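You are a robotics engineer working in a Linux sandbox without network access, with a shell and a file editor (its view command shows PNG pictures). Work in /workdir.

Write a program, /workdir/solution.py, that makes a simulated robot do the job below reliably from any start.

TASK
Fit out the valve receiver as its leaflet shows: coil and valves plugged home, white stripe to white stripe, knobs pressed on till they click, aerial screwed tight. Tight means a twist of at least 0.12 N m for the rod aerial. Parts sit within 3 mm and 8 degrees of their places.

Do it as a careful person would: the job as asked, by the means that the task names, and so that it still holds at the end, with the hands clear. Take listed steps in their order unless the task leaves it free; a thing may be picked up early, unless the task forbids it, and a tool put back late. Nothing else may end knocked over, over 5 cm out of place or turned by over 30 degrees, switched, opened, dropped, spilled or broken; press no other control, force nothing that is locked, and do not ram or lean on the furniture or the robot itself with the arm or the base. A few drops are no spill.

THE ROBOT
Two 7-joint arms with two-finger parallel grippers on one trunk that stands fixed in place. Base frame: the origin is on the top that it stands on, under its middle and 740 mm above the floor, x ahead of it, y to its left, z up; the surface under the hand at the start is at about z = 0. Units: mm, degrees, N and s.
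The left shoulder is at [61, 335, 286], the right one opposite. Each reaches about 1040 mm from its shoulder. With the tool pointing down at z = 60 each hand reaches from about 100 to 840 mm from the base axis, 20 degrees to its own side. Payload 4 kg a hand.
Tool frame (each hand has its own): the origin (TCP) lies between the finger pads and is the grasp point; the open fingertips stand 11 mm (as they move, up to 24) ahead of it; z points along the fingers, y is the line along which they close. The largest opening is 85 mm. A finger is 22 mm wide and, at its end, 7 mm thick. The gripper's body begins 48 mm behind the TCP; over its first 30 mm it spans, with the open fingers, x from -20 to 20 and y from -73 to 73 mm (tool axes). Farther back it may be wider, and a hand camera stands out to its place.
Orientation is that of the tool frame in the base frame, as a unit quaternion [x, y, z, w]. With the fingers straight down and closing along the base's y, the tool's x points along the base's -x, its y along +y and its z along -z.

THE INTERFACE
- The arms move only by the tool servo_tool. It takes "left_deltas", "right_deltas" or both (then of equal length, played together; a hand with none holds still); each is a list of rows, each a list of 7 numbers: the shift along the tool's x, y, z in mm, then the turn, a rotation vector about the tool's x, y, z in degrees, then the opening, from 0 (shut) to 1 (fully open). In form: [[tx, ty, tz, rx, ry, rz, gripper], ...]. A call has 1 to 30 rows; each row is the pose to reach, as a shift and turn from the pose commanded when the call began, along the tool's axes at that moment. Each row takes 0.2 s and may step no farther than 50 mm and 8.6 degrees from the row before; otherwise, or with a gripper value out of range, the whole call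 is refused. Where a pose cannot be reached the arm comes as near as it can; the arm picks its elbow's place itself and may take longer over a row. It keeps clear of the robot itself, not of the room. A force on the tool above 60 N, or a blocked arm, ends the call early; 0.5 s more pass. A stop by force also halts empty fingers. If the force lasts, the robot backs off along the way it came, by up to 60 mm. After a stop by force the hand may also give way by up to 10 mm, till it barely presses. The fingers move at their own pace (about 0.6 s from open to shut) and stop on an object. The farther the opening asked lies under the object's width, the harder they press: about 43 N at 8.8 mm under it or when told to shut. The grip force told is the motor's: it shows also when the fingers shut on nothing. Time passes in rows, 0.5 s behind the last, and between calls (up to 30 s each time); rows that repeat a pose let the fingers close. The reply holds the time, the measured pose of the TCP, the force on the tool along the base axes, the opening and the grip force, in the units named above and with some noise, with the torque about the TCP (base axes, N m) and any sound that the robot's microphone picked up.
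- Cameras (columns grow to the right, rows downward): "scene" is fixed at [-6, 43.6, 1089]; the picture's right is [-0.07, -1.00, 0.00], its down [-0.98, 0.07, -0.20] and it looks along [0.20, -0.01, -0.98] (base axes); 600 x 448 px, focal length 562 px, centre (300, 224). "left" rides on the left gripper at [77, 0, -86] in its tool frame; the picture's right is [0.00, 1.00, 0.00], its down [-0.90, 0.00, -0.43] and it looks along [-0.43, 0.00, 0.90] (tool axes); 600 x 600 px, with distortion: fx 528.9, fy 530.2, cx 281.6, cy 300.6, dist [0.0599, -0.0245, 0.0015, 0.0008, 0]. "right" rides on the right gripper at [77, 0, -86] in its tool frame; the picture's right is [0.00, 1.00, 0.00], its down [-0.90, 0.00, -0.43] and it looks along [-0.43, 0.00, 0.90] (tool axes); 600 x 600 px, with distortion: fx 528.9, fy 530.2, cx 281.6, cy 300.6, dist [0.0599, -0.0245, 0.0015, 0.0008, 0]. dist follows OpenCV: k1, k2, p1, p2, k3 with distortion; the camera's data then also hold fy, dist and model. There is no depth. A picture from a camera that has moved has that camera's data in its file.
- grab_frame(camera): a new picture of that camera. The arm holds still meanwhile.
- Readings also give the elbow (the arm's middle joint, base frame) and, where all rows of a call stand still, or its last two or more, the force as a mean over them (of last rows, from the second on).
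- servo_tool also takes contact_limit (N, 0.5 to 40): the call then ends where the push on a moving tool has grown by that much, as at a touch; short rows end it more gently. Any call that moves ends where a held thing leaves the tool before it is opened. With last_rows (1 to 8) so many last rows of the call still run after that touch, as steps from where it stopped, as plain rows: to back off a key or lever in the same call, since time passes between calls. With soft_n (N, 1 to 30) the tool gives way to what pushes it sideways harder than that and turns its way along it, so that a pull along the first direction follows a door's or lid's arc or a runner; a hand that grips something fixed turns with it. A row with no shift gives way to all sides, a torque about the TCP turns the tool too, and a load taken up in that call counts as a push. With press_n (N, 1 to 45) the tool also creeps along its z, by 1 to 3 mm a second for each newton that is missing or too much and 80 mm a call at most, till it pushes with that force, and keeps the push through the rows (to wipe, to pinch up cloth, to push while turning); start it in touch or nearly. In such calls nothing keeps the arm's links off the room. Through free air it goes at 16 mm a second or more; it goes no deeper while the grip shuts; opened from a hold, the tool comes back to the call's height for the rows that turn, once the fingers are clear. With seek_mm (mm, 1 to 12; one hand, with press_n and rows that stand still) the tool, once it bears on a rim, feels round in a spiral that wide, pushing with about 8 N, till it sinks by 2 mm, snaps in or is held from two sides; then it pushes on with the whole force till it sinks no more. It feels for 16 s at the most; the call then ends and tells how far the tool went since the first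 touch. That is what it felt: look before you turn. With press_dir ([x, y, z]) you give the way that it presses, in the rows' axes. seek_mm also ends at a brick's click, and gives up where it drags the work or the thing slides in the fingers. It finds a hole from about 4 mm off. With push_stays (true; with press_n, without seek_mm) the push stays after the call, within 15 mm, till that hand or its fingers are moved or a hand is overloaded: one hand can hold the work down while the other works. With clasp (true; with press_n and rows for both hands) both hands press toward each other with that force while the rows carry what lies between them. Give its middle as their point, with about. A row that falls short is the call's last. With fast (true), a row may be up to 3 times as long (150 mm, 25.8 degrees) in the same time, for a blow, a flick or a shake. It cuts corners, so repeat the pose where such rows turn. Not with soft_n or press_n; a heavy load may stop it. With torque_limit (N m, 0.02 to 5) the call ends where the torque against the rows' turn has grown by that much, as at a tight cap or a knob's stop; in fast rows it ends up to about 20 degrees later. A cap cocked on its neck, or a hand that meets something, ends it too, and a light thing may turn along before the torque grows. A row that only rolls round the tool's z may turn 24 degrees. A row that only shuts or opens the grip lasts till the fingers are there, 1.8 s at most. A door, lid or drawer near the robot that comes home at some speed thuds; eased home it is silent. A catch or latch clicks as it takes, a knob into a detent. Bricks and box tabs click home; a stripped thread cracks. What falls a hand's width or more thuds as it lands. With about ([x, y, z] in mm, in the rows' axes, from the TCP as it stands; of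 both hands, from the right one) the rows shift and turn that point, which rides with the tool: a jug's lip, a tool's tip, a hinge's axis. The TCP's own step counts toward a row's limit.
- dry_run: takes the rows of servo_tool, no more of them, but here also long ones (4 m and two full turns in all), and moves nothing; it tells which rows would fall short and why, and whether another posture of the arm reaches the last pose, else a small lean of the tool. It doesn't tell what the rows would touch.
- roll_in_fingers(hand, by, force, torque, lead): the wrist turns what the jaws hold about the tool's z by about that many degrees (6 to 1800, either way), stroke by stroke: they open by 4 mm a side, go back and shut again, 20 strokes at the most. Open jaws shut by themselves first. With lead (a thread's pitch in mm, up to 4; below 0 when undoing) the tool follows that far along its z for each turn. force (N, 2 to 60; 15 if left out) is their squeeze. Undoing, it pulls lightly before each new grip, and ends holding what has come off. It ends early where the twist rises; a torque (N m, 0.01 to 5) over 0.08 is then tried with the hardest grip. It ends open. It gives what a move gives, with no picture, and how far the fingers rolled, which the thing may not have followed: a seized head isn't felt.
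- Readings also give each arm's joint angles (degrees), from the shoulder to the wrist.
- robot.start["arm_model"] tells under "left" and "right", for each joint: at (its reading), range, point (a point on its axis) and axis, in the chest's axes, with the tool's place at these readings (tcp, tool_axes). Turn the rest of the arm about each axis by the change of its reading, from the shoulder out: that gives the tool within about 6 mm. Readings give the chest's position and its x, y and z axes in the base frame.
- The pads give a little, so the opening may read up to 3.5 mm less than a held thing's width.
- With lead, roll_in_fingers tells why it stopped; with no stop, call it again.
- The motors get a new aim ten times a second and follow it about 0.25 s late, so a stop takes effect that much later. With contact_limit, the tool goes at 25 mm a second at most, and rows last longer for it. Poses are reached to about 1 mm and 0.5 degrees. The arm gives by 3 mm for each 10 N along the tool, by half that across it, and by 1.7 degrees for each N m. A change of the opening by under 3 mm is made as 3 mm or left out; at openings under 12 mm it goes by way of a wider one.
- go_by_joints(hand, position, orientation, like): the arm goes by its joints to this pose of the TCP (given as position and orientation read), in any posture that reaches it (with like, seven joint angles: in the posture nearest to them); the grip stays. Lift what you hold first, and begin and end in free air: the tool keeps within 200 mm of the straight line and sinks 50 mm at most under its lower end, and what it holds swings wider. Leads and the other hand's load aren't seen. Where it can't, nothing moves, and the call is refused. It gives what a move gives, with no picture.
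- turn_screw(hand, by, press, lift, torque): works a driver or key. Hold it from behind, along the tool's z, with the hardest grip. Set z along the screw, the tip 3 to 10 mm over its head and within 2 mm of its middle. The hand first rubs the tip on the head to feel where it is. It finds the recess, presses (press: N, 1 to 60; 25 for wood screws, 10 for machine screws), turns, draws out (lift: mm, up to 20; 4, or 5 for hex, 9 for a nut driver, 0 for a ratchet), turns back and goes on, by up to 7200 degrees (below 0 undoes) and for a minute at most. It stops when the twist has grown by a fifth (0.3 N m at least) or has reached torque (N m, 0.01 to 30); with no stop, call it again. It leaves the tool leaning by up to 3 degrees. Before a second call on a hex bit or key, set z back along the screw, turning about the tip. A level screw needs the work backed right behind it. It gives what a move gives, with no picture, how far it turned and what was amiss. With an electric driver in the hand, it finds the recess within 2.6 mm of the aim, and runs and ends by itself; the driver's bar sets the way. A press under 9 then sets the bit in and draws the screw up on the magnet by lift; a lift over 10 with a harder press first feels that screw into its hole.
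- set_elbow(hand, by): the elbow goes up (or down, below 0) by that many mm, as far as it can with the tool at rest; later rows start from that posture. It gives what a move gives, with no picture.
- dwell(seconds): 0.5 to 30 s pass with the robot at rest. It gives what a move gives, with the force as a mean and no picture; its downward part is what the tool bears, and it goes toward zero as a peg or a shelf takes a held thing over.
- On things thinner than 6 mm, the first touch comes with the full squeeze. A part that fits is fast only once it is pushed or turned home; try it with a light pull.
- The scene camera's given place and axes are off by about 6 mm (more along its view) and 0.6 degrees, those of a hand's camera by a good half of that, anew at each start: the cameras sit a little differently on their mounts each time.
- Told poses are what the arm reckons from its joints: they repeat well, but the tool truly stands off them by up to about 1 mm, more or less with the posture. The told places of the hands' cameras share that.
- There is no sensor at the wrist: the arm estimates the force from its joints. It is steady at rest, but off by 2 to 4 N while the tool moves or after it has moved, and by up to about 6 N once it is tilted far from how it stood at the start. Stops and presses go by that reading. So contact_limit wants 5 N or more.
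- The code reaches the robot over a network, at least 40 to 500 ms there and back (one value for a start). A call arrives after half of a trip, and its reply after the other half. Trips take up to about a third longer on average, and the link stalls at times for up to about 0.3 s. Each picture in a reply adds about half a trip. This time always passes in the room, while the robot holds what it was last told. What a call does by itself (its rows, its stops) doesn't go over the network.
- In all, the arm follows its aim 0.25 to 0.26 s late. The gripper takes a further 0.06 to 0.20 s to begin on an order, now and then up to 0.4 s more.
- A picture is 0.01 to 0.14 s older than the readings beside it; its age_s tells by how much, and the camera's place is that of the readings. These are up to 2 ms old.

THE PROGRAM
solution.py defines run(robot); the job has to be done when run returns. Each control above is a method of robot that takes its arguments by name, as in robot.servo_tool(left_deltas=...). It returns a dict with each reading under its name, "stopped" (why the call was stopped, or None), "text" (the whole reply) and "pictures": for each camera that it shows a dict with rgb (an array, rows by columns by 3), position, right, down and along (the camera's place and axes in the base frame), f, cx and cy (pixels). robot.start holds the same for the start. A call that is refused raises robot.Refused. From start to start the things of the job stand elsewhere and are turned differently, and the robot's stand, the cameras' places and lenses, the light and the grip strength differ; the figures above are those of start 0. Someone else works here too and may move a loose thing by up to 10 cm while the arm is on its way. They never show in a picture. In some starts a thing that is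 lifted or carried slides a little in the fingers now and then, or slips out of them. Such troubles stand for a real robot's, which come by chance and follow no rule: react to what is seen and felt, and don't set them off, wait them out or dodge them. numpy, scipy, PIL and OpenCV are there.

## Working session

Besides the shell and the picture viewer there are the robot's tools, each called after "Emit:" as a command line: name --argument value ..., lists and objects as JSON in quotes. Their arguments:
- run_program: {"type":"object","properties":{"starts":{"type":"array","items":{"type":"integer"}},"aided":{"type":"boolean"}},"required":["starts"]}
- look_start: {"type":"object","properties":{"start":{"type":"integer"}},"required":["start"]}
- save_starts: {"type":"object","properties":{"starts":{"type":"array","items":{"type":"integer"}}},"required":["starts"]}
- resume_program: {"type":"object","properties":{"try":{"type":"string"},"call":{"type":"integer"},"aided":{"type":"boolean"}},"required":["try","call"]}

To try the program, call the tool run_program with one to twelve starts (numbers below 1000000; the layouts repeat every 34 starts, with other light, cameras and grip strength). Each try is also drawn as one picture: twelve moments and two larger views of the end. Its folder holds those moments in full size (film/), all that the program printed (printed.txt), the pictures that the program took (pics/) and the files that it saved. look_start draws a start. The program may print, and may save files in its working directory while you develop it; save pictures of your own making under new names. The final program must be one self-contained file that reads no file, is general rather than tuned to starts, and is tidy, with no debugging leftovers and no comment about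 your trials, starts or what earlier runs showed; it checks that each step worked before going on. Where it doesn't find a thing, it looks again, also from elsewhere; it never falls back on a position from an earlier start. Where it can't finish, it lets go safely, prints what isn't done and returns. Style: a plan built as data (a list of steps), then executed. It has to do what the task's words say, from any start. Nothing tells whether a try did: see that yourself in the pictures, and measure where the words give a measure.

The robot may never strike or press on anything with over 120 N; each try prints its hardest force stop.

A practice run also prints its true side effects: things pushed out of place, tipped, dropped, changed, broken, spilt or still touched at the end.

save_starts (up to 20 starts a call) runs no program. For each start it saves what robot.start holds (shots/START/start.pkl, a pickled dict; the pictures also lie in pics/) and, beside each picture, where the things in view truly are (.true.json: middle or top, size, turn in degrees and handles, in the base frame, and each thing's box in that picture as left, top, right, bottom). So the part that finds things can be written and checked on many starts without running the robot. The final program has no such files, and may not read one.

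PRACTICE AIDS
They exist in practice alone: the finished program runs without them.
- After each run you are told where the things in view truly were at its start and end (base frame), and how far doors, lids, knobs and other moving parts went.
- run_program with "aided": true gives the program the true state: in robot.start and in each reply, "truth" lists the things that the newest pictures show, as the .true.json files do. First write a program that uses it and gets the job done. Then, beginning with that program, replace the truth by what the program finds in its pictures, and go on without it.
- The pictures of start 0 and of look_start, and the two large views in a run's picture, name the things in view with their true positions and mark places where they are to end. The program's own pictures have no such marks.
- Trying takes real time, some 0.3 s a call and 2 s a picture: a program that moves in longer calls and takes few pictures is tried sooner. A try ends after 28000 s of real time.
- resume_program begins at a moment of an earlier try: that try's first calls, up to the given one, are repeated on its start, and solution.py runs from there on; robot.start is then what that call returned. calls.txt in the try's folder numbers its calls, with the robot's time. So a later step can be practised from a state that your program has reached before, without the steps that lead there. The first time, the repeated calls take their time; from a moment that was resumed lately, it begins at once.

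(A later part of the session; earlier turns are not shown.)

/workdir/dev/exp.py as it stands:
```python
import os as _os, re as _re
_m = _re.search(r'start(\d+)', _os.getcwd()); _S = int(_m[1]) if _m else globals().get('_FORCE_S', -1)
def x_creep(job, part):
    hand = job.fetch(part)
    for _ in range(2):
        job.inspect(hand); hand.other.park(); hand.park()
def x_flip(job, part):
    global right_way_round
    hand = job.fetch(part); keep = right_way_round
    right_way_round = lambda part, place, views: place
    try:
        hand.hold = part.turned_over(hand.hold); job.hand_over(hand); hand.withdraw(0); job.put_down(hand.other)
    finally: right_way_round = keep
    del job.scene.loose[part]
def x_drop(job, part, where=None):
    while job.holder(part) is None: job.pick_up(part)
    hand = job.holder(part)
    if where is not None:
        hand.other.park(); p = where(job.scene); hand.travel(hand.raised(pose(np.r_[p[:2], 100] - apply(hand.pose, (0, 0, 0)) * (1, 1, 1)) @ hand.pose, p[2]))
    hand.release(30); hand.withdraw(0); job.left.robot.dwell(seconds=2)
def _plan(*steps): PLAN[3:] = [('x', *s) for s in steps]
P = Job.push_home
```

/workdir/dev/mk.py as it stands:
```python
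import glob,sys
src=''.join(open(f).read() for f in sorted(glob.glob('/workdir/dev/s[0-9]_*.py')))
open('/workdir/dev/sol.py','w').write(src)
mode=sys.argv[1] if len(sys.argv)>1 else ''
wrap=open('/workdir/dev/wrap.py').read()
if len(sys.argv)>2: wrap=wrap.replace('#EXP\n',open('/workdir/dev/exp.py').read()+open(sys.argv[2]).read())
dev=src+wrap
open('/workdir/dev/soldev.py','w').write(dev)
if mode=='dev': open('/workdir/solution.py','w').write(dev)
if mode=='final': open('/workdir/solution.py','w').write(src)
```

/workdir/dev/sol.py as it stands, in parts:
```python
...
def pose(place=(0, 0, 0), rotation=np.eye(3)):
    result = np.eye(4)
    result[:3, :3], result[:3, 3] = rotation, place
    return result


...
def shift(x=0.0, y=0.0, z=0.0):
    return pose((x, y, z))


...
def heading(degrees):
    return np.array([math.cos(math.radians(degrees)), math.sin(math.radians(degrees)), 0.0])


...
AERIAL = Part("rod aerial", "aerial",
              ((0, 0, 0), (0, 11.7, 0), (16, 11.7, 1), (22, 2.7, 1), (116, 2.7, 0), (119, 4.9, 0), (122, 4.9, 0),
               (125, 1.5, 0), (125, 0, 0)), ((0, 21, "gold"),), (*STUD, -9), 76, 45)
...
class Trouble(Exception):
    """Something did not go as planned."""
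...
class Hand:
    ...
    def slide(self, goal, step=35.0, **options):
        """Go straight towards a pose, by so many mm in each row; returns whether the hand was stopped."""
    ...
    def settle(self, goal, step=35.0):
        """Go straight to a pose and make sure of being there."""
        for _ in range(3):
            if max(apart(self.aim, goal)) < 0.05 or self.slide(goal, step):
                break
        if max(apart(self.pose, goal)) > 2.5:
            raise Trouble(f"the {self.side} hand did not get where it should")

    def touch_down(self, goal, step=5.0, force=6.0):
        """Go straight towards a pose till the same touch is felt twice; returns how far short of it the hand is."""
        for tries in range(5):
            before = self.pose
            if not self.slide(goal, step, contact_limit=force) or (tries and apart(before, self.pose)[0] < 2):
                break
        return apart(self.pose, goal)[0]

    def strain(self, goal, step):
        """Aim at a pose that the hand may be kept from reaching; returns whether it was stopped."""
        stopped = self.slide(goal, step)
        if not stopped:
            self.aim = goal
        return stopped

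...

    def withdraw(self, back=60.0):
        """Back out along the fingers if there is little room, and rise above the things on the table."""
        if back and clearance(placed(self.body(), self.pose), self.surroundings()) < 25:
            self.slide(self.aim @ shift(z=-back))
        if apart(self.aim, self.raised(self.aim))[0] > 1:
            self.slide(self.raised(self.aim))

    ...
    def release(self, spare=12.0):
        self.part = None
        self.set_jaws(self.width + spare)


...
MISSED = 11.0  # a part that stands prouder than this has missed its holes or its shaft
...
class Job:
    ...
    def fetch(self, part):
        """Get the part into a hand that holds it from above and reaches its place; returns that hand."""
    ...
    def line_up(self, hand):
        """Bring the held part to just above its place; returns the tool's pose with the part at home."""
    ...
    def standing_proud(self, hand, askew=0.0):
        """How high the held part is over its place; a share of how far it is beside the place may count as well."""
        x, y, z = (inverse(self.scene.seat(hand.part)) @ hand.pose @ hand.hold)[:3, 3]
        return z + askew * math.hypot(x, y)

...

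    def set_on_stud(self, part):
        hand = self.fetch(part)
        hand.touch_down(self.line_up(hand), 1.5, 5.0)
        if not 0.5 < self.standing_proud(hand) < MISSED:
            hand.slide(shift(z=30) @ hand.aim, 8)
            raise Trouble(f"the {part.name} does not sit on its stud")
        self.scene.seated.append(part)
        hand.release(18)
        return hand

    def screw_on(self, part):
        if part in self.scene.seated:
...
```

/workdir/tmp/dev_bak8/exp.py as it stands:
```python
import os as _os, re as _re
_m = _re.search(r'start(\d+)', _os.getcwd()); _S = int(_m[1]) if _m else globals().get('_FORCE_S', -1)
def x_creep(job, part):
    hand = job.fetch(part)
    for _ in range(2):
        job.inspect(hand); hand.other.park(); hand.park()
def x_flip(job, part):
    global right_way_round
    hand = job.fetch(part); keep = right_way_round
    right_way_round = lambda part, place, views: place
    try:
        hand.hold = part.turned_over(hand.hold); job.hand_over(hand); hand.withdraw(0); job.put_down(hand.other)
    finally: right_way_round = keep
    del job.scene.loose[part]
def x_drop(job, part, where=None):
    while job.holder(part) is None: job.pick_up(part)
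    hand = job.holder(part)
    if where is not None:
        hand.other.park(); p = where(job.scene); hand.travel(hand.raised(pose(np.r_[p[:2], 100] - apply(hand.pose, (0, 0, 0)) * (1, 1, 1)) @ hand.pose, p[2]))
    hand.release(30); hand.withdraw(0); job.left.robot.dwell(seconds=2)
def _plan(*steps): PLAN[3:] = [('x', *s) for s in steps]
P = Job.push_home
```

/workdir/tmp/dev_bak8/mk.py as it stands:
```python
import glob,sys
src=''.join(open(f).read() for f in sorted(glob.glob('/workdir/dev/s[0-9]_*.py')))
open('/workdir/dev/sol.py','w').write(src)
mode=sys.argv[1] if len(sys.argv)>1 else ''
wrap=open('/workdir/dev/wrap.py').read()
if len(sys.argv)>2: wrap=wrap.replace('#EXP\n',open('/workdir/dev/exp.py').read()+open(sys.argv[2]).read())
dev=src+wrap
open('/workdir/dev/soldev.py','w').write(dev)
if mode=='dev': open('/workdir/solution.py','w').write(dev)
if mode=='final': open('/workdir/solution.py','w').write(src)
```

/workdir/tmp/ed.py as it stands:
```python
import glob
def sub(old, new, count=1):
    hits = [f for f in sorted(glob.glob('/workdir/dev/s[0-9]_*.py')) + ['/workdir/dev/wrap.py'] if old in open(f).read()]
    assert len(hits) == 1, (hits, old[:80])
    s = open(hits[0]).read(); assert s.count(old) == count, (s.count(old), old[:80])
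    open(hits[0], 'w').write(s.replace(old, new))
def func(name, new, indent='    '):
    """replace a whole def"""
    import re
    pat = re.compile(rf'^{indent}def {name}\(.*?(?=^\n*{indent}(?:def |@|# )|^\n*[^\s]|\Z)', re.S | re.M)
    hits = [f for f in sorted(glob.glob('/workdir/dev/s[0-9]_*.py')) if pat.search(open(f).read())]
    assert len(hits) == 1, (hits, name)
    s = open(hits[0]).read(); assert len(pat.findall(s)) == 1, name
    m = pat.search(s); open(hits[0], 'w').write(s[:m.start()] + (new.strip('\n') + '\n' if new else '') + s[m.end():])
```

```bash
cd /workdir && cat dev/s1_core.py dev/s5_scene.py
```

```text
import collections
import contextlib
import copy
import dataclasses
import functools
import itertools
import math
from dataclasses import dataclass

import cv2
import numpy as np
from scipy.optimize import least_squares
from scipy.spatial.transform import Rotation


# ---------------------------------------------------------------------------------------------
# Poses (4 x 4 matrices, mm and degrees)
# ---------------------------------------------------------------------------------------------

UP = np.array([0.0, 0.0, 1.0])


def unit(v):
    v = np.asarray(v, float)
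    return v / np.maximum(np.linalg.norm(v, axis=-1, keepdims=True), 1e-9)


def pose(place=(0, 0, 0), rotation=np.eye(3)):
    result = np.eye(4)
    result[:3, :3], result[:3, 3] = rotation, place
    return result


def frame(place, z, x):
    """The pose at a place with the given z axis, its x axis as near to x as can be."""
    z = unit(z)
    x = unit(np.asarray(x, float) - z * np.dot(x, z))
    return pose(place, np.column_stack([x, np.cross(z, x), z]))


def shift(x=0.0, y=0.0, z=0.0):
    return pose((x, y, z))


def turn(x=0.0, y=0.0, z=0.0):
    return pose(rotation=cv2.Rodrigues(np.radians([float(x), float(y), float(z)]))[0])


def nudge(six):
    return shift(*six[:3]) @ turn(*six[3:6])


def inverse(t):
    return pose(-t[:3, :3].T @ t[:3, 3], t[:3, :3].T)


def apply(t, points):
    return np.asarray(points, float) @ t[:3, :3].T + t[:3, 3]


def rotation_vector(t):
    return np.degrees(cv2.Rodrigues(np.ascontiguousarray(t[:3, :3]))[0].ravel())


def six_of(t):
    """The shift and the turn that make up a pose."""
    return np.r_[t[:3, 3], rotation_vector(t)]


def apart(a, b):
    """Distance and angle between two poses."""
    step = inverse(a) @ b
    return np.linalg.norm(step[:3, 3]), np.linalg.norm(rotation_vector(step))


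def angle_between(a, b):
    return math.degrees(math.acos(np.clip(np.dot(unit(a), unit(b)), -1, 1)))


def heading(degrees):
    return np.array([math.cos(math.radians(degrees)), math.sin(math.radians(degrees)), 0.0])


def wrap(degrees):
    return (degrees + 180.0) % 360.0 - 180.0


def pointing_down(place, yaw=0.0):
    return frame(place, -UP, heading(yaw))


def between(a, b, share):
    """The pose at a share of the straight way from a to b."""
    return a @ nudge(share * six_of(inverse(a) @ b))


# ---------------------------------------------------------------------------------------------
# What is known about the table
# ---------------------------------------------------------------------------------------------

PART_FAINT, PART_SEEN, PART_PLAIN, OUTLINE_SEEN = 0.15, 0.26, 0.34, 0.5
SHIFTED = 1.2  # mm, more than two sights of a thing at rest differ by


class Trouble(Exception):
    """Something did not go as planned."""


class Refusal(Trouble):
    """The robot would not make a move."""


def upright(place):
    return place[2, 2] > 0.8


def lying(place):
    return abs(place[2, 2]) <= 0.8


def parallax(place, views):
    """The widest angle between the lines of sight on a place."""
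    rays = [view.pose[:3, 3] - place for view in views if view.sees(place[None])[1][0]]
    return max((angle_between(a, b) for a, b in itertools.combinations(rays, 2)), default=0.0)


def judge(part, guess, views, level=False):
    """How convincingly the views show a part near the guess, and its pose there; level keeps height and tilt."""
    free = 0.02 if level else 1.0
    slack = (5 * free, 4, 4, 8, 6 * free, 0) if lying(guess) else (4, 4, 4 * free, 2 * free, 2 * free, 0)
    found = fit(part, guess, views, slack, blurs=(3, 1.5, 0.8))
    return found.support * colour_match(part, found.pose, views) ** 0.5, found.pose


class Scene:
    """The poses of the things, as they were last seen."""

    def __init__(self):
        self.board = self.leaflet = self.cabinet = None
        self.loose, self.seated, self.letdowns = {}, [], collections.defaultdict(list)

    def seat(self, part):
        return self.cabinet @ shift(*part.seat)

    def height(self, place):
        """How high a pose is over the sockets."""
        return (inverse(self.cabinet) @ place)[2, 3]

    def part_solids(self, without=None):
        places = {**self.loose, **{part: self.seat(part) for part in self.seated}}
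        return [solid for part in places if part is not without for solid in moved(part.solids, places[part])]

    def walls(self):
        """The walls as near as they can be, which is beyond all loose parts."""
        nearest, farthest = self.board[:3, 3] + CORNER
        points = np.vstack([nearest] + [apply(place, part.balls[:, :3]) for part, place in self.loose.items()])
        return moved(WALLS, pose(np.minimum(points.max(0), farthest)))

    def obstacles(self, without=None):
        """What stands on the table and the board."""
        return (self.walls() + moved(BOARD_SOLIDS[1:], self.board) + moved(LEAFLET_SOLIDS, self.leaflet)
                + moved(CABINET_SOLIDS, self.cabinet) + self.part_solids(without))

    def solids(self):
        if self.cabinet is None:
            return moved(TABLE, shift(z=190))
        return TABLE + moved(BOARD_SOLIDS[:1], self.board) + self.obstacles()

    def find_board(self, views):
        best = best_of(fit(BOARD, guess @ shift(z=-20), views, (8, 8, 0, 0, 0, 2), (2, 0.3), (5, 3, 1.5, 0.7))
                       for guess in search(BOARD.patches, views, 20, range(-12, 13, 2), 4, 2))
        if best.support < OUTLINE_SEEN:
            return False
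        for leaflet in search(LEAFLET_PATCHES, views, 4, range(-8, 9), 3, 1, BEHIND_BOARD.moved(best.pose)):
            self.board, self.leaflet = best.pose, shift(z=-4) @ leaflet
            return True
        return False

    def fit_cabinet(self, guess, views, slack, loose, blurs):
        seated = [solid for part in self.seated for solid in moved(part.solids, guess @ shift(*part.seat))]
        return fit(CABINET, guess, [view.behind(seated) for view in views], slack, loose, blurs)

    def find_cabinet(self, views):
        best = best_of(self.fit_cabinet(guess @ shift(x, 0, CABINET_TOP - 80) @ turn(z=flip), views,
                                        (6, 6, 2, 1, 1, 3), (2, 0.3), (4, 2, 1, 0.5))
                       for guess in search(CABINET.patches, views, 80, range(0, 360, 4), 4, 1)
                       for flip in (0, 180) for x in (-12, 0, 12))
        if best.support >= OUTLINE_SEEN:
            self.cabinet = best.pose
        return best.support >= OUTLINE_SEEN

    def confirm_cabinet(self, views):
        """Whether the cabinet still shows where it was; where it has shifted, it may have rocked as well."""
        for slack in ((3, 3, 0.7, 0.3, 0.3, 1), (3, 3, 2, 2, 2, 1)):
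            found = self.fit_cabinet(self.cabinet, views, slack, (0, 0), (3, 1.5, 0.7, 0.35))
            if apart(self.cabinet, found.pose)[0] < SHIFTED:
                break
        if found.support >= OUTLINE_SEEN:
            self.cabinet = found.pose
        return found.support >= OUTLINE_SEEN

    def camera_mount(self, views):
        """The correction of a camera that was turned over the cabinet, or None.

        With it, all views put the cabinet in one place, and its highest foot on the board.
        """
        guesses = [self.cabinet @ shift(x, y) for x, y in itertools.product((0, -7, 7), repeat=2)]
        fits = [best_of(self.fit_cabinet(guess, [view], (6, 6, 3, 1, 1, 2), (0, 0), (4, 2, 1, 0.5))
                        for guess in guesses) for view in views]
        if min(found.support for found in fits) < OUTLINE_SEEN:
            return None

        def misfit(x):
            cabinet, mount = self.cabinet @ nudge(x[:6]), nudge(x[6:])
            errors = [six_of(inverse(cabinet) @ view.pose @ mount @ inverse(view.pose) @ found.pose)
                      for view, found in zip(views, fits)]
            return np.r_[np.ravel(errors / np.repeat((0.2, 0.07), 3)), x[6:] / np.repeat((3.5, 0.35), 3),
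                         (apply(cabinet, OVER_FEET)[:, 2].max() - CABINET_TOP) / 0.6]

        best = least_squares(misfit, np.zeros(12))
        if np.abs(best.fun).max() > 10:
            return None
        self.cabinet = self.cabinet @ nudge(best.x[:6])
        return nudge(best.x[6:])

    def colour_cast(self, views):
        """How the board's hue in the views differs from its true one."""
        points = apply(self.board, list(itertools.product(range(-160, 161, 10), range(-370, 371, 10), [BOARD_TOP])))
        tones = []
        for view in self.clear_of_others(None, views):
            pixels, seen = view.behind(moved(BOARD_SOLIDS[1:], self.board)).sees(points)
            tones.append(sample(view.tones, pixels)[seen])
        return np.float32((np.median(np.vstack(tones), 0) - COLOURS["beige"][0]) * (1, 1, 0))

    def clear_of_others(self, part, views):
        solids = MAST[:2] + moved(LEAFLET_SOLIDS, self.leaflet) + self.part_solids(part)
        return [view.behind(solids, moved(CABINET_SOLIDS[:1], self.cabinet)) for view in views]

    def could_rest(self, part, place):
        """Whether a part at this pose would be neither in the air nor inside something."""
        rows = placed(part.balls, place)
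        bulk = MAST + moved(CABINET_SOLIDS[:1], self.cabinet) + moved(LEAFLET_SOLIDS, self.leaflet)
        ground = TABLE + moved(BOARD_SOLIDS[:1], self.board) + self.obstacles(part)
        sunk = any(rack.distance(apply(place, part.middle * UP)) < 0 for rack in moved(BOARD_SOLIDS[1:], self.board))
        return clearance(rows, bulk) > -10 and clearance(rows, ground) < 14 and not sunk

    def doubt(self, part):
        """Forget where a part is, and trust that place less from now on."""
        self.letdowns[part].append(self.loose.pop(part))

    def guesses(self, part, views, floor):
        """Poses in which the part may rest on a surface at this height."""
        lying = search(part.patches(False), views, floor + part.width(0, part.length) / 2, range(0, 360, 10), 2.5, 4)
        band, foot = 0.9 * part.bands[-1][1], floor + (0 if part.kind == "knob" else 14)
        standing = search(part.patches(True), views, foot + band, [0], 2.5, 3)
        return ([guess @ turn(y=90) @ shift(z=-part.middle) for guess in lying]
                + [guess @ shift(z=-band) for guess in standing])

    def find(self, part, views, floors=(BOARD_TOP,), needed=PART_SEEN):
        """Search the views for a loose part."""
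        views = self.clear_of_others(part, views)
        guesses = [guess for floor in floors for guess in self.guesses(part, views, floor)]
        if part.kind != "knob":
            guesses += [self.board @ shift(*hole, RACK_TOP) for hole in RACK_HOLES + [AERIAL_PEG]]
        if max(floors) > BOARD_TOP:
            guesses.append(self.seat(part) @ shift(z=5))
        hints = [place for score, place in (judge(part, guess, views) for guess in guesses) if score >= PART_FAINT]
        finds = [(score - 0.1 * sum(apart(place, before)[0] < 25 for before in self.letdowns[part]), place)
                 for score, place in (judge(part, hint, views) for hint in hints) if self.could_rest(part, place)]
        score, place = max(finds, key=lambda found: found[0], default=(-math.inf, None))
        if score > needed:
            self.loose[part] = judge(part, right_way_round(part, place, views), views)[1]
        return score > needed

    def confirm(self, part, views):
        """Whether the part still shows where it was; its pose is brought up to date."""
        views = self.clear_of_others(part, views)
        score, place = judge(part, self.loose[part], views)
        if score >= PART_SEEN:
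            if parallax(apply(place, part.middle * UP), views) < 8:
                place = judge(part, self.loose[part], views, level=True)[1]
            self.loose[part] = right_way_round(part, place, views)
        return score >= PART_SEEN

    def in_sight(self, part, view):
        """The share of a loose part that the view should show."""
        return self.clear_of_others(part, [view])[0].sees(apply(self.loose[part], part.balls[:, :3]))[1].mean()

    def gone_from(self, part, view):
        """Whether the view looks at the part's place and shows nothing like it."""
        return (self.in_sight(part, view) > 0.6
                and judge(part, self.loose[part], self.clear_of_others(part, [view]))[0] < PART_SEEN / 2)

    def refresh(self, views):
        """Follow up the loose parts that are in full sight, and the cabinet."""
        outline = apply(self.cabinet, CABINET.lines[0])
        if max(view.sees(outline)[1].mean() for view in views) > 0.3 and not self.confirm_cabinet(views):
            self.find_cabinet(views)
        for part in list(self.loose):
            if max(self.in_sight(part, view) for view in views) > 0.8 and not self.confirm(part, views):
                if self.gone_from(part, views[-1]):
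                    self.find(part, views, needed=PART_PLAIN)
```

```bash
cd /workdir && cat tmp/e74.py; cat runs/036_start72/printed.txt | head -80; grep -n "set_on_stud" -A0 runs/034_start72/log.txt; tmp/L 034 72 560 900 170 | grep -n -i "standing_proud" | tail -3
```

```text
from ed import *
sub('''self.overview]


    def balance_colours''','''self.overview]

    def balance_colours''')
sub('np.abs(best.fun).max() > 8','np.abs(best.fun).max() > 10')
sub('''        self.shoulder = np.r_[self.points[0, :2], self.points[1, 2]]
''','''        self.shoulder = np.r_[self.points[0, :2], self.points[1, 2]]
        self.roll_sense = np.sign(self.axes[6] @ self.tool[:3, 2])  # how the last joint turns the tool about its z
''')
sub('''        roll = rotation_vector(inverse(self.forward(joints)[0]) @ goal)[2]
        joints[6] = roll * np.sign(self.axes[6] @ self.tool[:3, 2])
''','''        joints[6] = self.roll_sense * rotation_vector(inverse(self.forward(joints)[0]) @ goal)[2]
''')
sub('''        self.width, self.twist = reply[f"{self.side}_grip_width"], reply[f"{self.side}_ft_torque"][2]''','''        self.width, self.roll = reply[f"{self.side}_grip_width"], self.arm.roll_sense * self.joints[6]''')
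sub('turn(z=math.copysign(90, hand.joints[6]))','turn(z=math.copysign(90, -hand.roll))')
sub('''        if hand.joints[6] > 0:
            shows.reverse()''','''        if hand.roll < 0:
            shows.reverse()''')
sub('''if "on nothing" in reply["text"]:''','''if "nothing" in reply["text"]:''')
 touch [286.1, -189.1, 185.5] [ 274.1 -196.6   87.5] [0.4, 0.5, -0.4] [0.08, -0.06, 0.05] 7.6 STOP 
 press [286.3, -189.0, 185.5] [ 274.3 -196.5   87.5] [0.35, 0.47, -0.25] [0.08, -0.03, 0.05] 7.6  
 in [285.4, -189.1, 185.5] [ 273.5 -196.5   87.5] [0.8, 1.19, -1.16] [0.0, -0.06, 0.08] 7.6  
 in [285.4, -189.2, 185.5] [ 273.5 -196.6   87.5] [0.79, 1.31, -1.08] [0.0, 0.0, 0.07] 7.6  
 in [282.8, -188.9, 185.0] [ 270.8 -196.4   87. ] [-2.83, 1.58, -1.52] [0.17, -0.11, 0.04] 7.6  
 in [282.8, -188.9, 185.0] [ 270.8 -196.4   87. ] [-2.53, 0.74, -0.37] [0.2, -0.08, 0.04] 7.6  
 in [282.8, -188.9, 185.0] [ 270.9 -196.2   87. ] [-0.56, 0.55, -0.89] [0.16, -0.05, 0.04] 7.6  
 in [282.8, -188.9, 185.0] [ 270.9 -196.2   87. ] [-0.32, 0.47, -0.9] [0.16, -0.05, 0.01] 7.6  
 in [282.6, -188.9, 185.0] [ 270.9 -196.3   87. ] [2.27, 0.38, -1.11] [0.08, -0.04, 0.05] 7.6  
 in [282.6, -188.9, 185.0] [ 270.9 -196.3   87. ] [2.58, 0.36, -1.05] [0.1, -0.05, 0.06] 7.6  
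 in [282.5, -188.9, 185.0] [ 270.8 -196.3   87. ] [4.94, 0.22, -1.63] [0.07, -0.04, 0.06] 7.6  
 out [282.5, -188.9, 185.0] [ 270.8 -196.3   87. ] [2.94, 0.28, -1.12] [0.11, -0.04, 0.05] 7.6  
 out [282.5, -188.9, 185.0] [ 270.8 -196.3   87. ] [2.88, 0.3, -1.15] [0.14, -0.04, 0.07] 7.6  
 out [282.6, -188.9, 185.0] [ 270.7 -196.3   87. ] [0.78, 0.41, -0.62] [0.13, -0.06, 0.04] 7.6  
 out [282.6, -188.9, 185.0] [ 270.7 -196.3   87. ] [0.54, 0.4, -0.64] [0.12, -0.06, 0.05] 7.6  
 out [282.8, -188.9, 185.0] [ 270.7 -196.2   87. ] [-3.14, 0.18, 0.06] [0.17, -0.11, 0.12] 7.6  
 out [282.8, -188.9, 185.0] [ 270.7 -196.2   87. ] [-5.52, 0.27, 0.63] [0.15, -0.13, 0.1] 7.6  
 out [282.9, -188.9, 185.0] [ 270.8 -196.2   87. ] [-5.51, 0.27, 0.59] [0.14, -0.14, 0.13] 7.6  
open [282.7, -188.9, 185.0] [ 270.6 -196.2   87. ] [-0.75, 0.21, -0.53] [0.15, -0.12, 0.12] 26.0  
733:1050.7   > set_on_stud rod aerial
59: 664.5 standing_proud left [-0.3 2.2 7. 0.8 0.5 1.2]
155: 782.8 standing_proud right [-0.1 0.7 4.6 0.1 0. -0.]
156: 782.8 standing_proud right [-0.1 0.7 4.6 0.1 0. -0.]
```

```bash
cd /workdir && for s in 72 73 77 79 80 82 83 84 86 87 89 90; do echo "== $s"; awk '/> set_on_stud/{f=1} f{print}' runs/034_start$s/log.txt | grep -B4 -A1 -m1 "standing_proud" | cut -c1-200; done
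```

```text
== 72
1119.5       confirm_cabinet  0.67 [329.1 -68.7  88.8  -0.4  -0.2 -93.4]
1120.8       #512 servo r [ 282.6 -188.1  203.3] J [ 31   8  -2 120   0  60  -1] F [0.  1.4 0.3] w 7.6 45.4 tz 0.11 
1124.4     #513 servo r [ 282.3 -188.7  185. ] J [ 31  10  -2 122   0  56  -1] F [ 1.4 -1.3 -2.5] w 7.6 46.2 tz 0.03 {'contact_limit': 5.0} stopped in row 15 (right hand): the force on the tool change
1125.5     #514 servo r [ 282.3 -188.7  185. ] J [ 31  10  -2 122   0  56  -1] F [0.5 0.2 0.1] w 7.6 47.0 tz 0.04 {'contact_limit': 5.0} stopped in row 3 (right hand): the force on the tool changed by
1125.5     standing_proud right [  0.6  -0.5   5.5  -0.    0.1 110. ]
1126.5     #515 servo r [ 282.4 -187.7  185. ] J [ 31  10  -2 122   0  56  -1] F [-0.6  1.4 -0.1] w 26.0 0.0 tz 0.03 
== 73
 983.9       confirm_cabinet  0.66 [235.4 -63.9  87.8  -0.4  -0.3 -95.3]
 985.7       #443 servo r [ 183.5 -182.4  200.5] J [ 46  -1  -4 130   0  58   4] F [-0.5 -0.1 -0.3] w 7.3 41.5 tz -0.07 
 989.1     #444 servo r [ 183.9 -182.3  183.9] J [ 46   1  -5 132   0  54   4] F [-0.4  0.3 -0.9] w 7.3 41.7 tz -0.04 {'contact_limit': 5.0} stopped in row 13 (right hand): the force on the tool chang
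 990.5     #445 servo r [ 183.9 -182.2  183.9] J [ 46   1  -5 132   0  54   4] F [ 0.  -0.4 -0.1] w 7.3 41.2 tz -0.06 {'contact_limit': 5.0} stopped in row 3 (right hand): the force on the tool change
 990.5     standing_proud right [  -0.1    0.     7.2   -0.4    0.2 -179.9]
 992.0     #446 servo r [ 183.9 -182.3  183.8] J [ 46   1  -5 132   0  54   4] F [ 0.1 -0.3 -0.2] w 25.5 0.1 tz -0.09 
== 77
 982.9       confirm_cabinet  0.67 [356.8 -88.4  86.6   0.2   0.3  92.5]
 984.2       #491 servo r [393.9  39.1 202.5] J [46 31 -2 85  1 64 -1] F [-0.3  0.3 -0.4] w 7.6 50.2 tz -0.06 
 987.6     #492 servo r [394.3  38.8 187.1] J [46 32 -2 86  1 62 -1] F [-0.8  1.1  1.6] w 7.6 50.4 tz 0.01 {'contact_limit': 5.0} stopped in row 14 (right hand): the force on the tool changed by as mu
 989.0     #493 servo r [394.3  38.8 187.1] J [46 32 -2 86  1 62 -1] F [-0.6  1.2  1.6] w 7.6 50.3 tz 0.0 {'contact_limit': 5.0} stopped in row 4 (right hand): the force on the tool changed by as much
 989.0     standing_proud right [  0.3  -0.3   8.3   0.1  -0.1 120.1]
 990.0     #494 servo r [394.3  38.7 186.9] J [46 32 -2 86  1 62 -1] F [-1.2  0.9  1.1] w 26.0 0.1 tz 0.01 
== 79
1202.7       confirm_cabinet  0.68 [317.4  28.9  89.2  -0.1  -0.1 -69.2]
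1203.8       #581 servo r [ 322.3 -102.1  202.5] J [ 39  13  -2 113   0  54   0] F [-1.  -0.5  0.2] w 7.5 35.9 tz 0.01 
1207.2     #582 servo r [ 321.8 -102.1  184.6] J [ 39  14  -2 115   0  50   0] F [-1.   0.1  2.3] w 7.5 36.2 tz -0.03 {'contact_limit': 5.0} stopped in row 15 (right hand): the force on the tool chang
1208.4     #583 servo r [ 321.9 -102.1  184.6] J [ 39  14  -2 115   0  50   0] F [-1.2  0.1  2.4] w 7.5 36.4 tz -0.02 {'contact_limit': 5.0} stopped in row 3 (right hand): the force on the tool change
1208.4     standing_proud right [ -0.5  -0.5   5.7  -0.1   0.  -70.1]
1209.5     #584 servo r [ 322.8 -101.9  184.5] J [ 39  14  -2 115   0  50   0] F [-1.   0.2  1.6] w 26.1 0.0 tz 0.0 
== 80
 969.9       confirm_cabinet  0.57 [ 231.6  -79.1   89.2   -0.5   -0.7 -120.6]
 971.7       #453 servo r [ 133.7 -162.9  203.3] J [ 64  -2  -2 131   0  60  -2] F [-0.9 -0.7  0.3] w 7.3 40.3 tz -0.02 
 975.3     #454 servo r [ 132.9 -163.7  184.8] J [ 63   0  -3 133   0  55  -2] F [ 0.5 -3.3  4.5] w 7.3 39.7 tz 0.02 {'contact_limit': 5.0} stopped in row 14 (right hand): the force on the tool change
 976.4     #455 servo r [ 133.  -163.6  184.8] J [ 63   0  -3 133   0  55  -2] F [-0.6 -4.8  5.5] w 7.3 39.7 tz 0.0 {'contact_limit': 5.0} stopped in row 1 (right hand): the force on the tool changed 
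 976.4     standing_proud right [   1.7   -0.3    5.1    0.2   -0.4 -129.9]
 978.9     #456 servo r [ 133.  -163.8  184.8] J [ 63   0  -3 133   0  55  -2] F [ 1.2 -1.5  0.9] w 25.7 0.0 tz -0.08 
== 82
1202.2       confirm_cabinet  0.76 [320.1 -48.4  88.3  -0.4   0.  -90.2]
1204.1       #507 servo r [ 279.7 -170.8  202.2] J [ 28   4  -8 124   1  52  -2] F [-0.6 -1.7  1.1] w 7.1 42.8 tz 0.0 
1207.5     #508 servo r [ 279.4 -171.6  185. ] J [ 28   6  -8 127   1  48  -2] F [-0.2 -0.2  1.6] w 7.1 43.2 tz 0.14 {'contact_limit': 5.0} stopped in row 13 (right hand): the force on the tool change
1209.0     #509 servo r [ 279.4 -171.6  185. ] J [ 28   6  -8 127   1  48  -3] F [-0.1 -0.3  1.8] w 7.1 43.7 tz 0.12 {'contact_limit': 5.0} stopped in row 3 (right hand): the force on the tool changed
1209.0     standing_proud right [  0.5  -0.3   6.8   0.1  -0.  -70.3]
1210.4     #510 servo r [ 279.3 -171.6  184.9] J [ 28   6  -9 127   1  48  -2] F [-0.3 -0.2  1.5] w 24.8 0.1 tz 0.15 
== 83
 956.8       confirm_cabinet  0.74 [282.7 -87.5  85.4   0.5  -0.8 -11.5]
 958.0       #468 servo r [ 394.  -153.1  199.4] J [ 28  16   0 109   0  54  -4] F [-0.8 -1.  -1.1] w 7.1 42.2 tz 0.1 
 961.0     #469 servo r [ 394.1 -153.   183.7] J [ 28  17   0 111   0  51  -4] F [-0.6  0.6 -0.6] w 7.1 42.2 tz -0.03 {'contact_limit': 5.0} stopped in row 12 (right hand): the force on the tool chang
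 962.1     #470 servo r [ 394.2 -153.   183.7] J [ 28  17   0 111   0  51  -4] F [-0.7  0.5 -0.1] w 7.1 41.5 tz -0.01 {'contact_limit': 5.0} stopped in row 3 (right hand): the force on the tool change
 962.1     standing_proud right [  -0.5   -0.1    7.8   -0.1   -0.  -159.8]
 963.3     #471 servo r [ 395.  -153.5  183.9] J [ 28  17   0 111   0  51  -4] F [-0.6  0.1 -0.8] w 24.8 0.0 tz -0.08 
== 84
1484.4       confirm_cabinet  0.58 [330.1 -53.1  85.3   0.9   0.5  76.5]
1485.8       #677 servo r [400.5  56.8 193.8] J [47 34 -1 81 -1 66  4] F [-0.8  0.  -0.8] w 6.1 38.2 tz -0.05 
1489.7     #678 servo r [400.7  57.5 175.3] J [47 34 -2 84  0 62  4] F [0.4 1.4 0.1] w 6.1 39.3 tz -0.1 {'contact_limit': 5.0} stopped in row 16 (right hand): the force on the tool changed by as much 
1491.2     #679 servo r [400.7  57.4 175.3] J [47 34 -2 84  0 62  4] F [ 0.1  1.1 -0.3] w 6.1 39.4 tz -0.1 {'contact_limit': 5.0} stopped in row 4 (right hand): the force on the tool changed by as muc
1491.2     standing_proud right [  1.6  -0.6   5.5  -0.8  -0.1 140. ]
1492.3     #680 servo r [399.9  56.9 175.5] J [47 35 -2 83 -1 62  4] F [-0.4 -0.1  0.2] w 24.0 0.0 tz -0.08 
== 86
1155.0       confirm_cabinet  0.70 [314.7 -62.4  87.    0.3  -1.   -4.5]
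1156.5       #557 servo r [ 434.1 -113.1  206.3] J [30 22  0 99  0 58 -5] F [ 0.4  2.  -1.6] w 7.8 49.4 tz 0.02 
1160.1     #558 servo r [ 434.6 -112.7  187.7] J [ 30  23   0 100   0  55  -5] F [ 0.5  1.1 -0.9] w 7.8 49.1 tz -0.04 {'contact_limit': 5.0} stopped in row 14 (right hand): the force on the tool chang
1161.6     #559 servo r [ 434.7 -112.6  187.7] J [ 30  23   0 100   0  55  -5] F [-0.1  0.7 -0.5] w 7.8 48.7 tz -0.03 {'contact_limit': 5.0} stopped in row 4 (right hand): the force on the tool change
1161.6     standing_proud right [   0.1    0.1    4.9   -0.3   -0.1 -149.9]
1163.0     #560 servo r [ 434.6 -112.7  187.6] J [ 30  23   0 100   0  55  -5] F [-0.2  0.6 -0.9] w 26.0 0.1 tz -0.03 
== 87
1018.3       confirm_cabinet  0.80 [ 362.1 -103.    87.8   -0.2    0.2  -90.3]
1019.5       #560 servo r [ 320.9 -226.9  201.3] J [ 16   5  -6 123   1  52   2] F [0.9 1.9 0.7] w 7.4 38.4 tz 0.03 
1022.8     #561 servo r [ 320.4 -226.8  184.6] J [ 20   7  -1 125   0  49   3] F [1.4 3.2 1.5] w 7.4 39.5 tz 0.15 {'contact_limit': 5.0} stopped in row 13 (right hand): the force on the tool changed b
1024.1     #562 servo r [ 320.4 -226.8  184.6] J [ 20   7  -1 125   0  49   3] F [1.2 3.2 1.5] w 7.4 39.3 tz 0.14 {'contact_limit': 5.0} stopped in row 3 (right hand): the force on the tool changed by
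1024.1     standing_proud right [  0.3  -0.6   7.    0.1  -0.3 -80. ]
1025.1     #563 servo r [ 320.4 -226.8  184.5] J [ 20   7  -1 125   0  49   3] F [1.3 3.3 1.2] w 26.1 0.2 tz 0.14 
== 89
1152.2       confirm_cabinet  0.70 [306.6 -81.5  88.6   0.   -0.5 -89.2]
1153.8       #529 servo r [ 265.4 -210.1  201.4] J [ 13  -8   1 138 -20  43  72] F [-0.2 -1.3 -1.3] w 6.5 45.6 tz 0.13 
1157.3     #530 servo r [ 265.5 -210.6  183.6] J [ 14  -6   1 141 -22  38  75] F [-1.6 -3.5 -1.5] w 6.5 46.2 tz -0.04 {'contact_limit': 5.0} stopped in row 13 (right hand): the force on the tool chang
1158.7     #531 servo r [ 265.5 -210.7  183.6] J [ 14  -6   1 141 -22  38  75] F [-1.5 -2.6 -0.6] w 6.5 46.6 tz -0.05 {'contact_limit': 5.0} stopped in row 3 (right hand): the force on the tool change
1158.7     standing_proud right [  0.4  -0.2   5.7  -0.3  -0.1 -80.1]
1159.9     #532 servo r [ 265.5 -210.6  183.5] J [ 14  -6   1 141 -22  38  75] F [-1.3 -1.9 -0.4] w 24.8 0.0 tz -0.04 
== 90
1046.8       confirm_cabinet  0.66 [263.8 -25.5  86.6   0.5  -0.9  -4.6]
1048.3       #546 servo r [383.3 -75.9 201.2] J [37 25 -1 95  0 67 -3] F [ 0.4 -0.6 -0.5] w 7.2 41.2 tz 0.0 
1051.9     #547 servo r [383.8 -75.6 184.8] J [37 26 -1 97  0 64 -3] F [-0.1 -1.1  0.1] w 7.2 41.3 tz -0.19 {'contact_limit': 5.0} stopped in row 15 (right hand): the force on the tool changed by as m
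1053.3     #548 servo r [383.8 -75.6 184.8] J [37 26 -1 97  0 64 -3] F [ 0.1 -1.3  0.3] w 7.2 40.8 tz -0.21 {'contact_limit': 5.0} stopped in row 4 (right hand): the force on the tool changed by as mu
1053.3     standing_proud right [-0.2  0.4  7.2  0.  -0.  70. ]
1054.4     #549 servo r [383.8 -75.7 184.7] J [37 26 -1 97  0 64 -3] F [ 0.1 -1.4 -0.1] w 24.8 0.1 tz -0.22 
```

```bash
cd /workdir && cat runs/035_start72/printed.txt | head -60; cat solution.py; grep -n "AERIAL = " -A6 dev/s3_things.py
```

```text
offset 4
 touch [286.1, -189.1, 185.5] [0.4, 0.5, -0.4] 7.6 STOP 
 press [286.3, -189.0, 185.5] [0.17, 0.31, 2.44] 7.6  
 turned [286.2, -188.5, 184.2] [-0.04, 0.81, -0.79] 7.6  
 up1.5 [285.9, -188.6, 185.4] [0.02, 1.15, -1.21] 7.6  
 up1.5 [286.0, -188.7, 187.2] [-0.34, 1.21, -1.61] 7.6  
 up1.5 [286.0, -188.8, 188.5] [-0.12, 0.48, -1.67] 7.6  
 up8 [286.2, -189.2, 196.6] [0.0, -0.09, -2.91] 7.6  
offset 3
 touch [283.1, -189.0, 185.2] [-1.2, 1.4, -2.8] 7.6 STOP 
 press [283.2, -189.0, 185.2] [-4.14, 1.17, 0.6] 7.6  
 turned [284.1, -190.6, 186.4] [-9.93, -5.74, 9.06] 8.0  
 up1.5 [284.6, -190.5, 186.6] [-7.54, -5.83, 4.99] 7.6  
 up1.5 [285.0, -190.5, 186.8] [-5.85, -5.49, 1.75] 7.6  
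 up1.5 [285.5, -190.7, 187.2] [-3.71, -4.19, -3.52] 7.6  
import numpy as np
from scipy.spatial.transform import Rotation as R
def run(robot):
    st=[robot.start]
    def P(): return np.array(st[0]['right_position']),R.from_quat(st[0]['right_orientation']).as_matrix()
    def go(d,rz=0,n=4,label='',g=0,**k):
        p,M=P(); v=M.T@np.array(d,float)
        rows=[[*map(float,v*min(i,n)/n),0,0,rz*min(i,n)/n,g] for i in range(1,n+4)]
        st[0]=r=robot.servo_tool(right_deltas=rows,**k); p,M=P()
        if label: print(label,r['right_position'],np.round(p+99*M[:,2],1),r.get('right_mean force',r['right_force']),r['right_ft_torque'],r['right_grip_width'],'STOP' if r['stopped'] else '',r['text'].partition('heard')[2][:40])
    p0,_=P(); p0=p0+(-0.8,-0.9,0)
    go(p0+(4,0,-8)-P()[0])
    go((0,0,-16),n=11,contact_limit=5,label=' touch')
    go((0,0,-0.4),n=1,label=' press')
    for i in range(9): go((-0.6,0,0),n=1,label=' in')
    for i in range(7): go((0.6,0,0),n=1,label=' out')
    go((0,0,0),g=0.3,label='open'); go((0,0,70),g=0.3); robot.dwell(seconds=2)
219:AERIAL = Part("rod aerial", "aerial",
220-              ((0, 0, 0), (0, 11.7, 0), (16, 11.7, 1), (22, 2.7, 1), (116, 2.7, 0), (119, 4.9, 0), (122, 4.9, 0),
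221-               (125, 1.5, 0), (125, 0, 0)), ((0, 21, "gold"),), (*STUD, -9), 76, 45)
222-PARTS = [COIL, RED, GOLD, SILVER, CLEAR, CREAM_KNOB, ORANGE_KNOB, AERIAL]
```

```bash
cd /workdir/tmp && cat > e75.py <<'EOF'
from ed import *
func('set_on_stud', '''
    def set_on_stud(self, part):
        hand = self.fetch(part)
        hand.touch_down(self.line_up(hand), 1.5, 5.0)
        if not (0.5 < self.standing_proud(hand) < MISSED and hand.feel_for_thread()):
            hand.slide(shift(z=30) @ hand.aim, 8)
            raise Trouble(f"the {part.name} does not sit on its stud")
        self.scene.seated.append(part)
        hand.release(18)
        return hand
''')
sub('''    def withdraw(self, back=60.0):''', '''    def feel_for_thread(self):
        """From a touch, rub the held part to and fro till it is kept from following; returns whether it is."""
        middle = shift(z=-0.5) @ self.pose
        for azimuth, reach in itertools.product((0, 180, 90, 270), (2.2, 0)):
            before = self.pose
            self.strain(pose(reach * heading(azimuth)) @ middle, 1.0)
            if np.linalg.norm((self.pose - before)[:2, 3]) < 0.8:
                self.strain(self.pose, 2.0)
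                return True
        return False

    def withdraw(self, back=60.0):''')
EOF
python e75.py; sed -i 's/PLAN\[3:\]/PLAN[5:]/' ../dev/exp.py
cat > x37.py <<'EOF'
_OFF = {72: (3.5, 0), 73: (-2.3, 2.3), 77: (0, -6.5), 84: (0, 0), 83: (0, 0), 80: (0, 3.5)}.get(_S, (0, 0))
_lu = Job.line_up; _N = [0]
def _line_up(job, hand):
    t = _lu(job, hand); _N[0] += 1
    if _N[0] == 1:
        t = shift(*_OFF) @ t; hand.settle(shift(*_OFF) @ hand.aim)
    return t
Job.line_up = _line_up
if _S in (84, 77):
    Job.fitters = lambda job, part: [job.left]
_plan((Job.screw_on, AERIAL), (Job.clear_hands,))
EOF
cd .. && python dev/mk.py dev tmp/x37.py && awk 'length>120' dev/sol.py; python -c "import solution"
```

```text
(no output)
```

Emit:
run_program --starts '[72,73,77,80,83,84]' --aided true

```text
start 72: the program ran to its end; ended at 512 s after 153 calls; force stops 0; side effects: none; picture: runs/037_start72/film.png
truly, at the start (base frame, mm): receiver cabinet middle [328.0, -68.0, 49.0], turned -93.0 degrees; green coil middle [442.0, -110.0, 25.0], turned 3.0 degrees; red valve middle [206.0, 26.0, 24.0], turned -160.0 degrees; gold valve middle [230.0, -374.0, 24.0], turned 89.0 degrees; silver valve middle [455.0, 211.0, 26.0], turned 45.0 degrees; clear valve middle [331.0, 300.0, 26.0], turned 28.0 degrees; small cream knob middle [416.0, 265.0, 19.0], turned -67.0 degrees; large orange knob middle [393.0, -395.0, 19.0], turned 22.0 degrees; rod aerial middle [224.0, -308.0, 88.0], turned 87.0 degrees; valve receiver leaflet middle [639.0, -85.0, 133.0], turned -87.0 degrees; beige work board middle [318.0, -68.0, 17.0], turned -93.0 degrees
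truly, at the end (base frame, mm): receiver cabinet middle [328.0, -68.0, 49.0], turned -93.0 degrees; green coil middle [443.0, -110.0, 25.0], turned 2.0 degrees; red valve middle [204.0, 25.0, 24.0], turned -160.0 degrees; gold valve middle [230.0, -371.0, 24.0], turned 91.0 degrees; silver valve middle [455.0, 211.0, 26.0], turned 45.0 degrees; clear valve middle [331.0, 300.0, 26.0], turned 28.0 degrees; small cream knob middle [416.0, 266.0, 19.0], turned -67.0 degrees; large orange knob middle [393.0, -395.0, 19.0], turned 22.0 degrees; rod aerial middle [281.0, -190.0, 142.0], turned 84.0 degrees; folded yellow t-shirt middle [117.0, -705.0, 31.0], turned -89.0 degrees; folded yellow t-shirt middle [120.0, -701.0, 10.0], turned -91.0 degrees
[145] Trouble: the rod aerial slipped out of the right hand.
[512] The receiver is fitted out.
cpu 46 t 512

start 73: the program ran to its end; ended at 440 s after 108 calls; force stops 0; side effects: none; picture: runs/037_start73/film.png
truly, at the start (base frame, mm): receiver cabinet middle [234.0, -64.0, 49.0], turned -95.0 degrees; green coil middle [250.0, -344.0, 25.0], turned -103.0 degrees; red valve middle [193.0, 283.0, 24.0], turned 125.0 degrees; gold valve middle [434.0, -314.0, 24.0], turned 129.0 degrees; silver valve middle [435.0, 20.0, 26.0], turned -97.0 degrees; clear valve middle [376.0, 286.0, 28.0], turned 73.0 degrees; small cream knob middle [277.0, 281.0, 19.0], turned 132.0 degrees; large orange knob middle [341.0, -349.0, 19.0], turned 49.0 degrees; rod aerial middle [231.0, -281.0, 88.0], turned 90.0 degrees; valve receiver leaflet middle [599.0, -45.0, 133.0], turned -90.0 degrees; beige work board middle [311.0, -36.0, 17.0], turned -90.0 degrees
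truly, at the end (base frame, mm): receiver cabinet middle [233.0, -64.0, 49.0], turned -96.0 degrees; green coil middle [249.0, -346.0, 25.0], turned -105.0 degrees; red valve middle [194.0, 281.0, 24.0], turned 126.0 degrees; gold valve middle [434.0, -314.0, 24.0], turned 131.0 degrees; silver valve middle [435.0, 20.0, 26.0], turned -97.0 degrees; clear valve middle [376.0, 286.0, 28.0], turned 73.0 degrees; small cream knob middle [277.0, 281.0, 19.0], turned 131.0 degrees; large orange knob middle [341.0, -349.0, 19.0], turned 48.0 degrees; rod aerial middle [180.0, -183.0, 142.0], turned 153.0 degrees; folded yellow t-shirt middle [67.0, -655.0, 31.0], turned -89.0 degrees; folded yellow t-shirt middle [70.0, -651.0, 10.0], turned -91.0 degrees
[440] The receiver is fitted out.
cpu 30 t 440

start 77: the program ran to its end; ended at 475 s after 137 calls; force stops 0; side effects: none; picture: runs/037_start77/film.png
truly, at the start (base frame, mm): receiver cabinet middle [360.0, -87.0, 49.0], turned 93.0 degrees; green coil middle [303.0, -443.0, 25.0], turned -176.0 degrees; red valve middle [208.0, 5.0, 24.0], turned 145.0 degrees; gold valve middle [356.0, -331.0, 61.0], turned -90.0 degrees; silver valve middle [491.0, 208.0, 26.0], turned 15.0 degrees; clear valve middle [361.0, 159.0, 70.0], turned -90.0 degrees; small cream knob middle [390.0, 261.0, 19.0], turned -142.0 degrees; large orange knob middle [385.0, -380.0, 19.0], turned 73.0 degrees; rod aerial middle [281.0, -331.0, 88.0], turned 90.0 degrees; valve receiver leaflet middle [640.0, -93.0, 133.0], turned -89.0 degrees; beige work board middle [361.0, -86.0, 17.0], turned -90.0 degrees
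truly, at the end (base frame, mm): receiver cabinet middle [360.0, -86.0, 49.0], turned 93.0 degrees; green coil middle [303.0, -443.0, 25.0], turned -176.0 degrees; red valve middle [206.0, 6.0, 24.0], turned 146.0 degrees; gold valve middle [356.0, -331.0, 61.0], turned -90.0 degrees; silver valve middle [491.0, 208.0, 26.0], turned 15.0 degrees; clear valve middle [361.0, 159.0, 70.0], turned -90.0 degrees; small cream knob middle [390.0, 261.0, 19.0], turned -142.0 degrees; large orange knob middle [385.0, -380.0, 19.0], turned 73.0 degrees; rod aerial middle [394.0, 39.0, 142.0], turned 126.0 degrees; folded yellow t-shirt middle [117.0, -705.0, 31.0], turned -89.0 degrees; folded yellow t-shirt middle [120.0, -701.0, 10.0], turned -91.0 degrees
[199] Trouble: the rod aerial does not sit on its stud.
[475] The receiver is fitted out.
cpu 31 t 475

start 80: the program ran to its end; ended at 502 s after 132 calls; force stops 0; side effects: none; picture: runs/037_start80/film.png
truly, at the start (base frame, mm): receiver cabinet middle [230.0, -80.0, 49.0], turned -121.0 degrees; green coil middle [420.0, -379.0, 25.0], turned 109.0 degrees; red valve middle [146.0, 192.0, 24.0], turned 164.0 degrees; gold valve middle [435.0, -299.0, 24.0], turned -123.0 degrees; silver valve middle [313.0, 239.0, 26.0], turned 140.0 degrees; clear valve middle [433.0, 109.0, 28.0], turned -56.0 degrees; small cream knob middle [297.0, 274.0, 19.0], turned -44.0 degrees; large orange knob middle [311.0, -459.0, 19.0], turned -91.0 degrees; rod aerial middle [236.0, -338.0, 88.0], turned 91.0 degrees; valve receiver leaflet middle [592.0, -124.0, 133.0], turned -90.0 degrees; beige work board middle [311.0, -92.0, 17.0], turned -89.0 degrees
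truly, at the end (base frame, mm): receiver cabinet middle [230.0, -80.0, 49.0], turned -121.0 degrees; green coil middle [419.0, -377.0, 25.0], turned 105.0 degrees; red valve middle [147.0, 192.0, 24.0], turned 164.0 degrees; gold valve middle [435.0, -299.0, 24.0], turned -120.0 degrees; silver valve middle [312.0, 239.0, 26.0], turned 136.0 degrees; clear valve middle [433.0, 109.0, 28.0], turned -56.0 degrees; small cream knob middle [297.0, 275.0, 19.0], turned -44.0 degrees; large orange knob middle [311.0, -459.0, 19.0], turned -91.0 degrees; rod aerial middle [132.0, -166.0, 142.0], turned -12.0 degrees; folded yellow t-shirt middle [67.0, -705.0, 31.0], turned -89.0 degrees; folded yellow t-shirt middle [70.0, -701.0, 10.0], turned -91.0 degrees
[198] Trouble: the rod aerial does not sit on its stud.
[502] The receiver is fitted out.
cpu 31 t 502

start 83: the program ran to its end; ended at 424 s after 106 calls; force stops 0; side effects: none; picture: runs/037_start83/film.png
truly, at the start (base frame, mm): receiver cabinet middle [283.0, -87.0, 46.0], turned -12.0 degrees; green coil middle [362.0, -468.0, 24.0], turned -45.0 degrees; red valve middle [218.0, 275.0, 24.0], turned 159.0 degrees; gold valve middle [286.0, -431.0, 24.0], turned 46.0 degrees; silver valve middle [418.0, 285.0, 25.0], turned -29.0 degrees; clear valve middle [418.0, 209.0, 28.0], turned -66.0 degrees; small cream knob middle [303.0, 284.0, 19.0], turned 155.0 degrees; large orange knob middle [484.0, -394.0, 19.0], turned 112.0 degrees; rod aerial middle [278.0, -332.0, 88.0], turned 91.0 degrees; beige work board middle [355.0, -86.0, 17.0], turned -89.0 degrees; valve receiver leaflet middle [641.0, -87.0, 133.0], turned -89.0 degrees
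truly, at the end (base frame, mm): receiver cabinet middle [283.0, -87.0, 46.0], turned -12.0 degrees; green coil middle [362.0, -469.0, 24.0], turned -44.0 degrees; red valve middle [218.0, 275.0, 24.0], turned 159.0 degrees; gold valve middle [284.0, -432.0, 24.0], turned -148.0 degrees; clear valve middle [418.0, 209.0, 28.0], turned -66.0 degrees; large orange knob middle [484.0, -394.0, 19.0], turned 112.0 degrees; rod aerial middle [394.0, -152.0, 141.0], turned -81.0 degrees; folded yellow t-shirt middle [117.0, -705.0, 31.0], turned -89.0 degrees; folded yellow t-shirt middle [120.0, -701.0, 10.0], turned -91.0 degrees
[424] The receiver is fitted out.
cpu 29 t 424

start 84: the program ran to its end; ended at 415 s after 107 calls; force stops 0; side effects: none; picture: runs/037_start84/film.png
truly, at the start (base frame, mm): receiver cabinet middle [332.0, -51.0, 49.0], turned 77.0 degrees; green coil middle [489.0, -323.0, 25.0], turned 44.0 degrees; red valve middle [184.0, -124.0, 23.0], turned -146.0 degrees; gold valve middle [476.0, -61.0, 24.0], turned 80.0 degrees; silver valve middle [500.0, 229.0, 26.0], turned 4.0 degrees; clear valve middle [296.0, 289.0, 26.0], turned 168.0 degrees; small cream knob middle [420.0, 281.0, 19.0], turned 1.0 degrees; large orange knob middle [426.0, -418.0, 19.0], turned 39.0 degrees; rod aerial middle [281.0, -331.0, 88.0], turned 90.0 degrees; beige work board middle [361.0, -86.0, 17.0], turned -90.0 degrees; valve receiver leaflet middle [645.0, -91.0, 133.0], turned -90.0 degrees
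truly, at the end (base frame, mm): receiver cabinet middle [332.0, -51.0, 49.0], turned 77.0 degrees; green coil middle [491.0, -323.0, 25.0], turned 16.0 degrees; red valve middle [183.0, -124.0, 23.0], turned -145.0 degrees; gold valve middle [475.0, -63.0, 24.0], turned 81.0 degrees; silver valve middle [500.0, 229.0, 26.0], turned 4.0 degrees; clear valve middle [296.0, 289.0, 26.0], turned 166.0 degrees; small cream knob middle [420.0, 281.0, 19.0], turned 1.0 degrees; large orange knob middle [426.0, -418.0, 19.0], turned 39.0 degrees; rod aerial middle [400.0, 61.0, 142.0], turned 129.0 degrees; folded yellow t-shirt middle [117.0, -705.0, 31.0], turned -89.0 degrees; folded yellow t-shirt middle [120.0, -701.0, 10.0], turned -91.0 degrees
[415] The receiver is fitted out.
cpu 29 t 415
```

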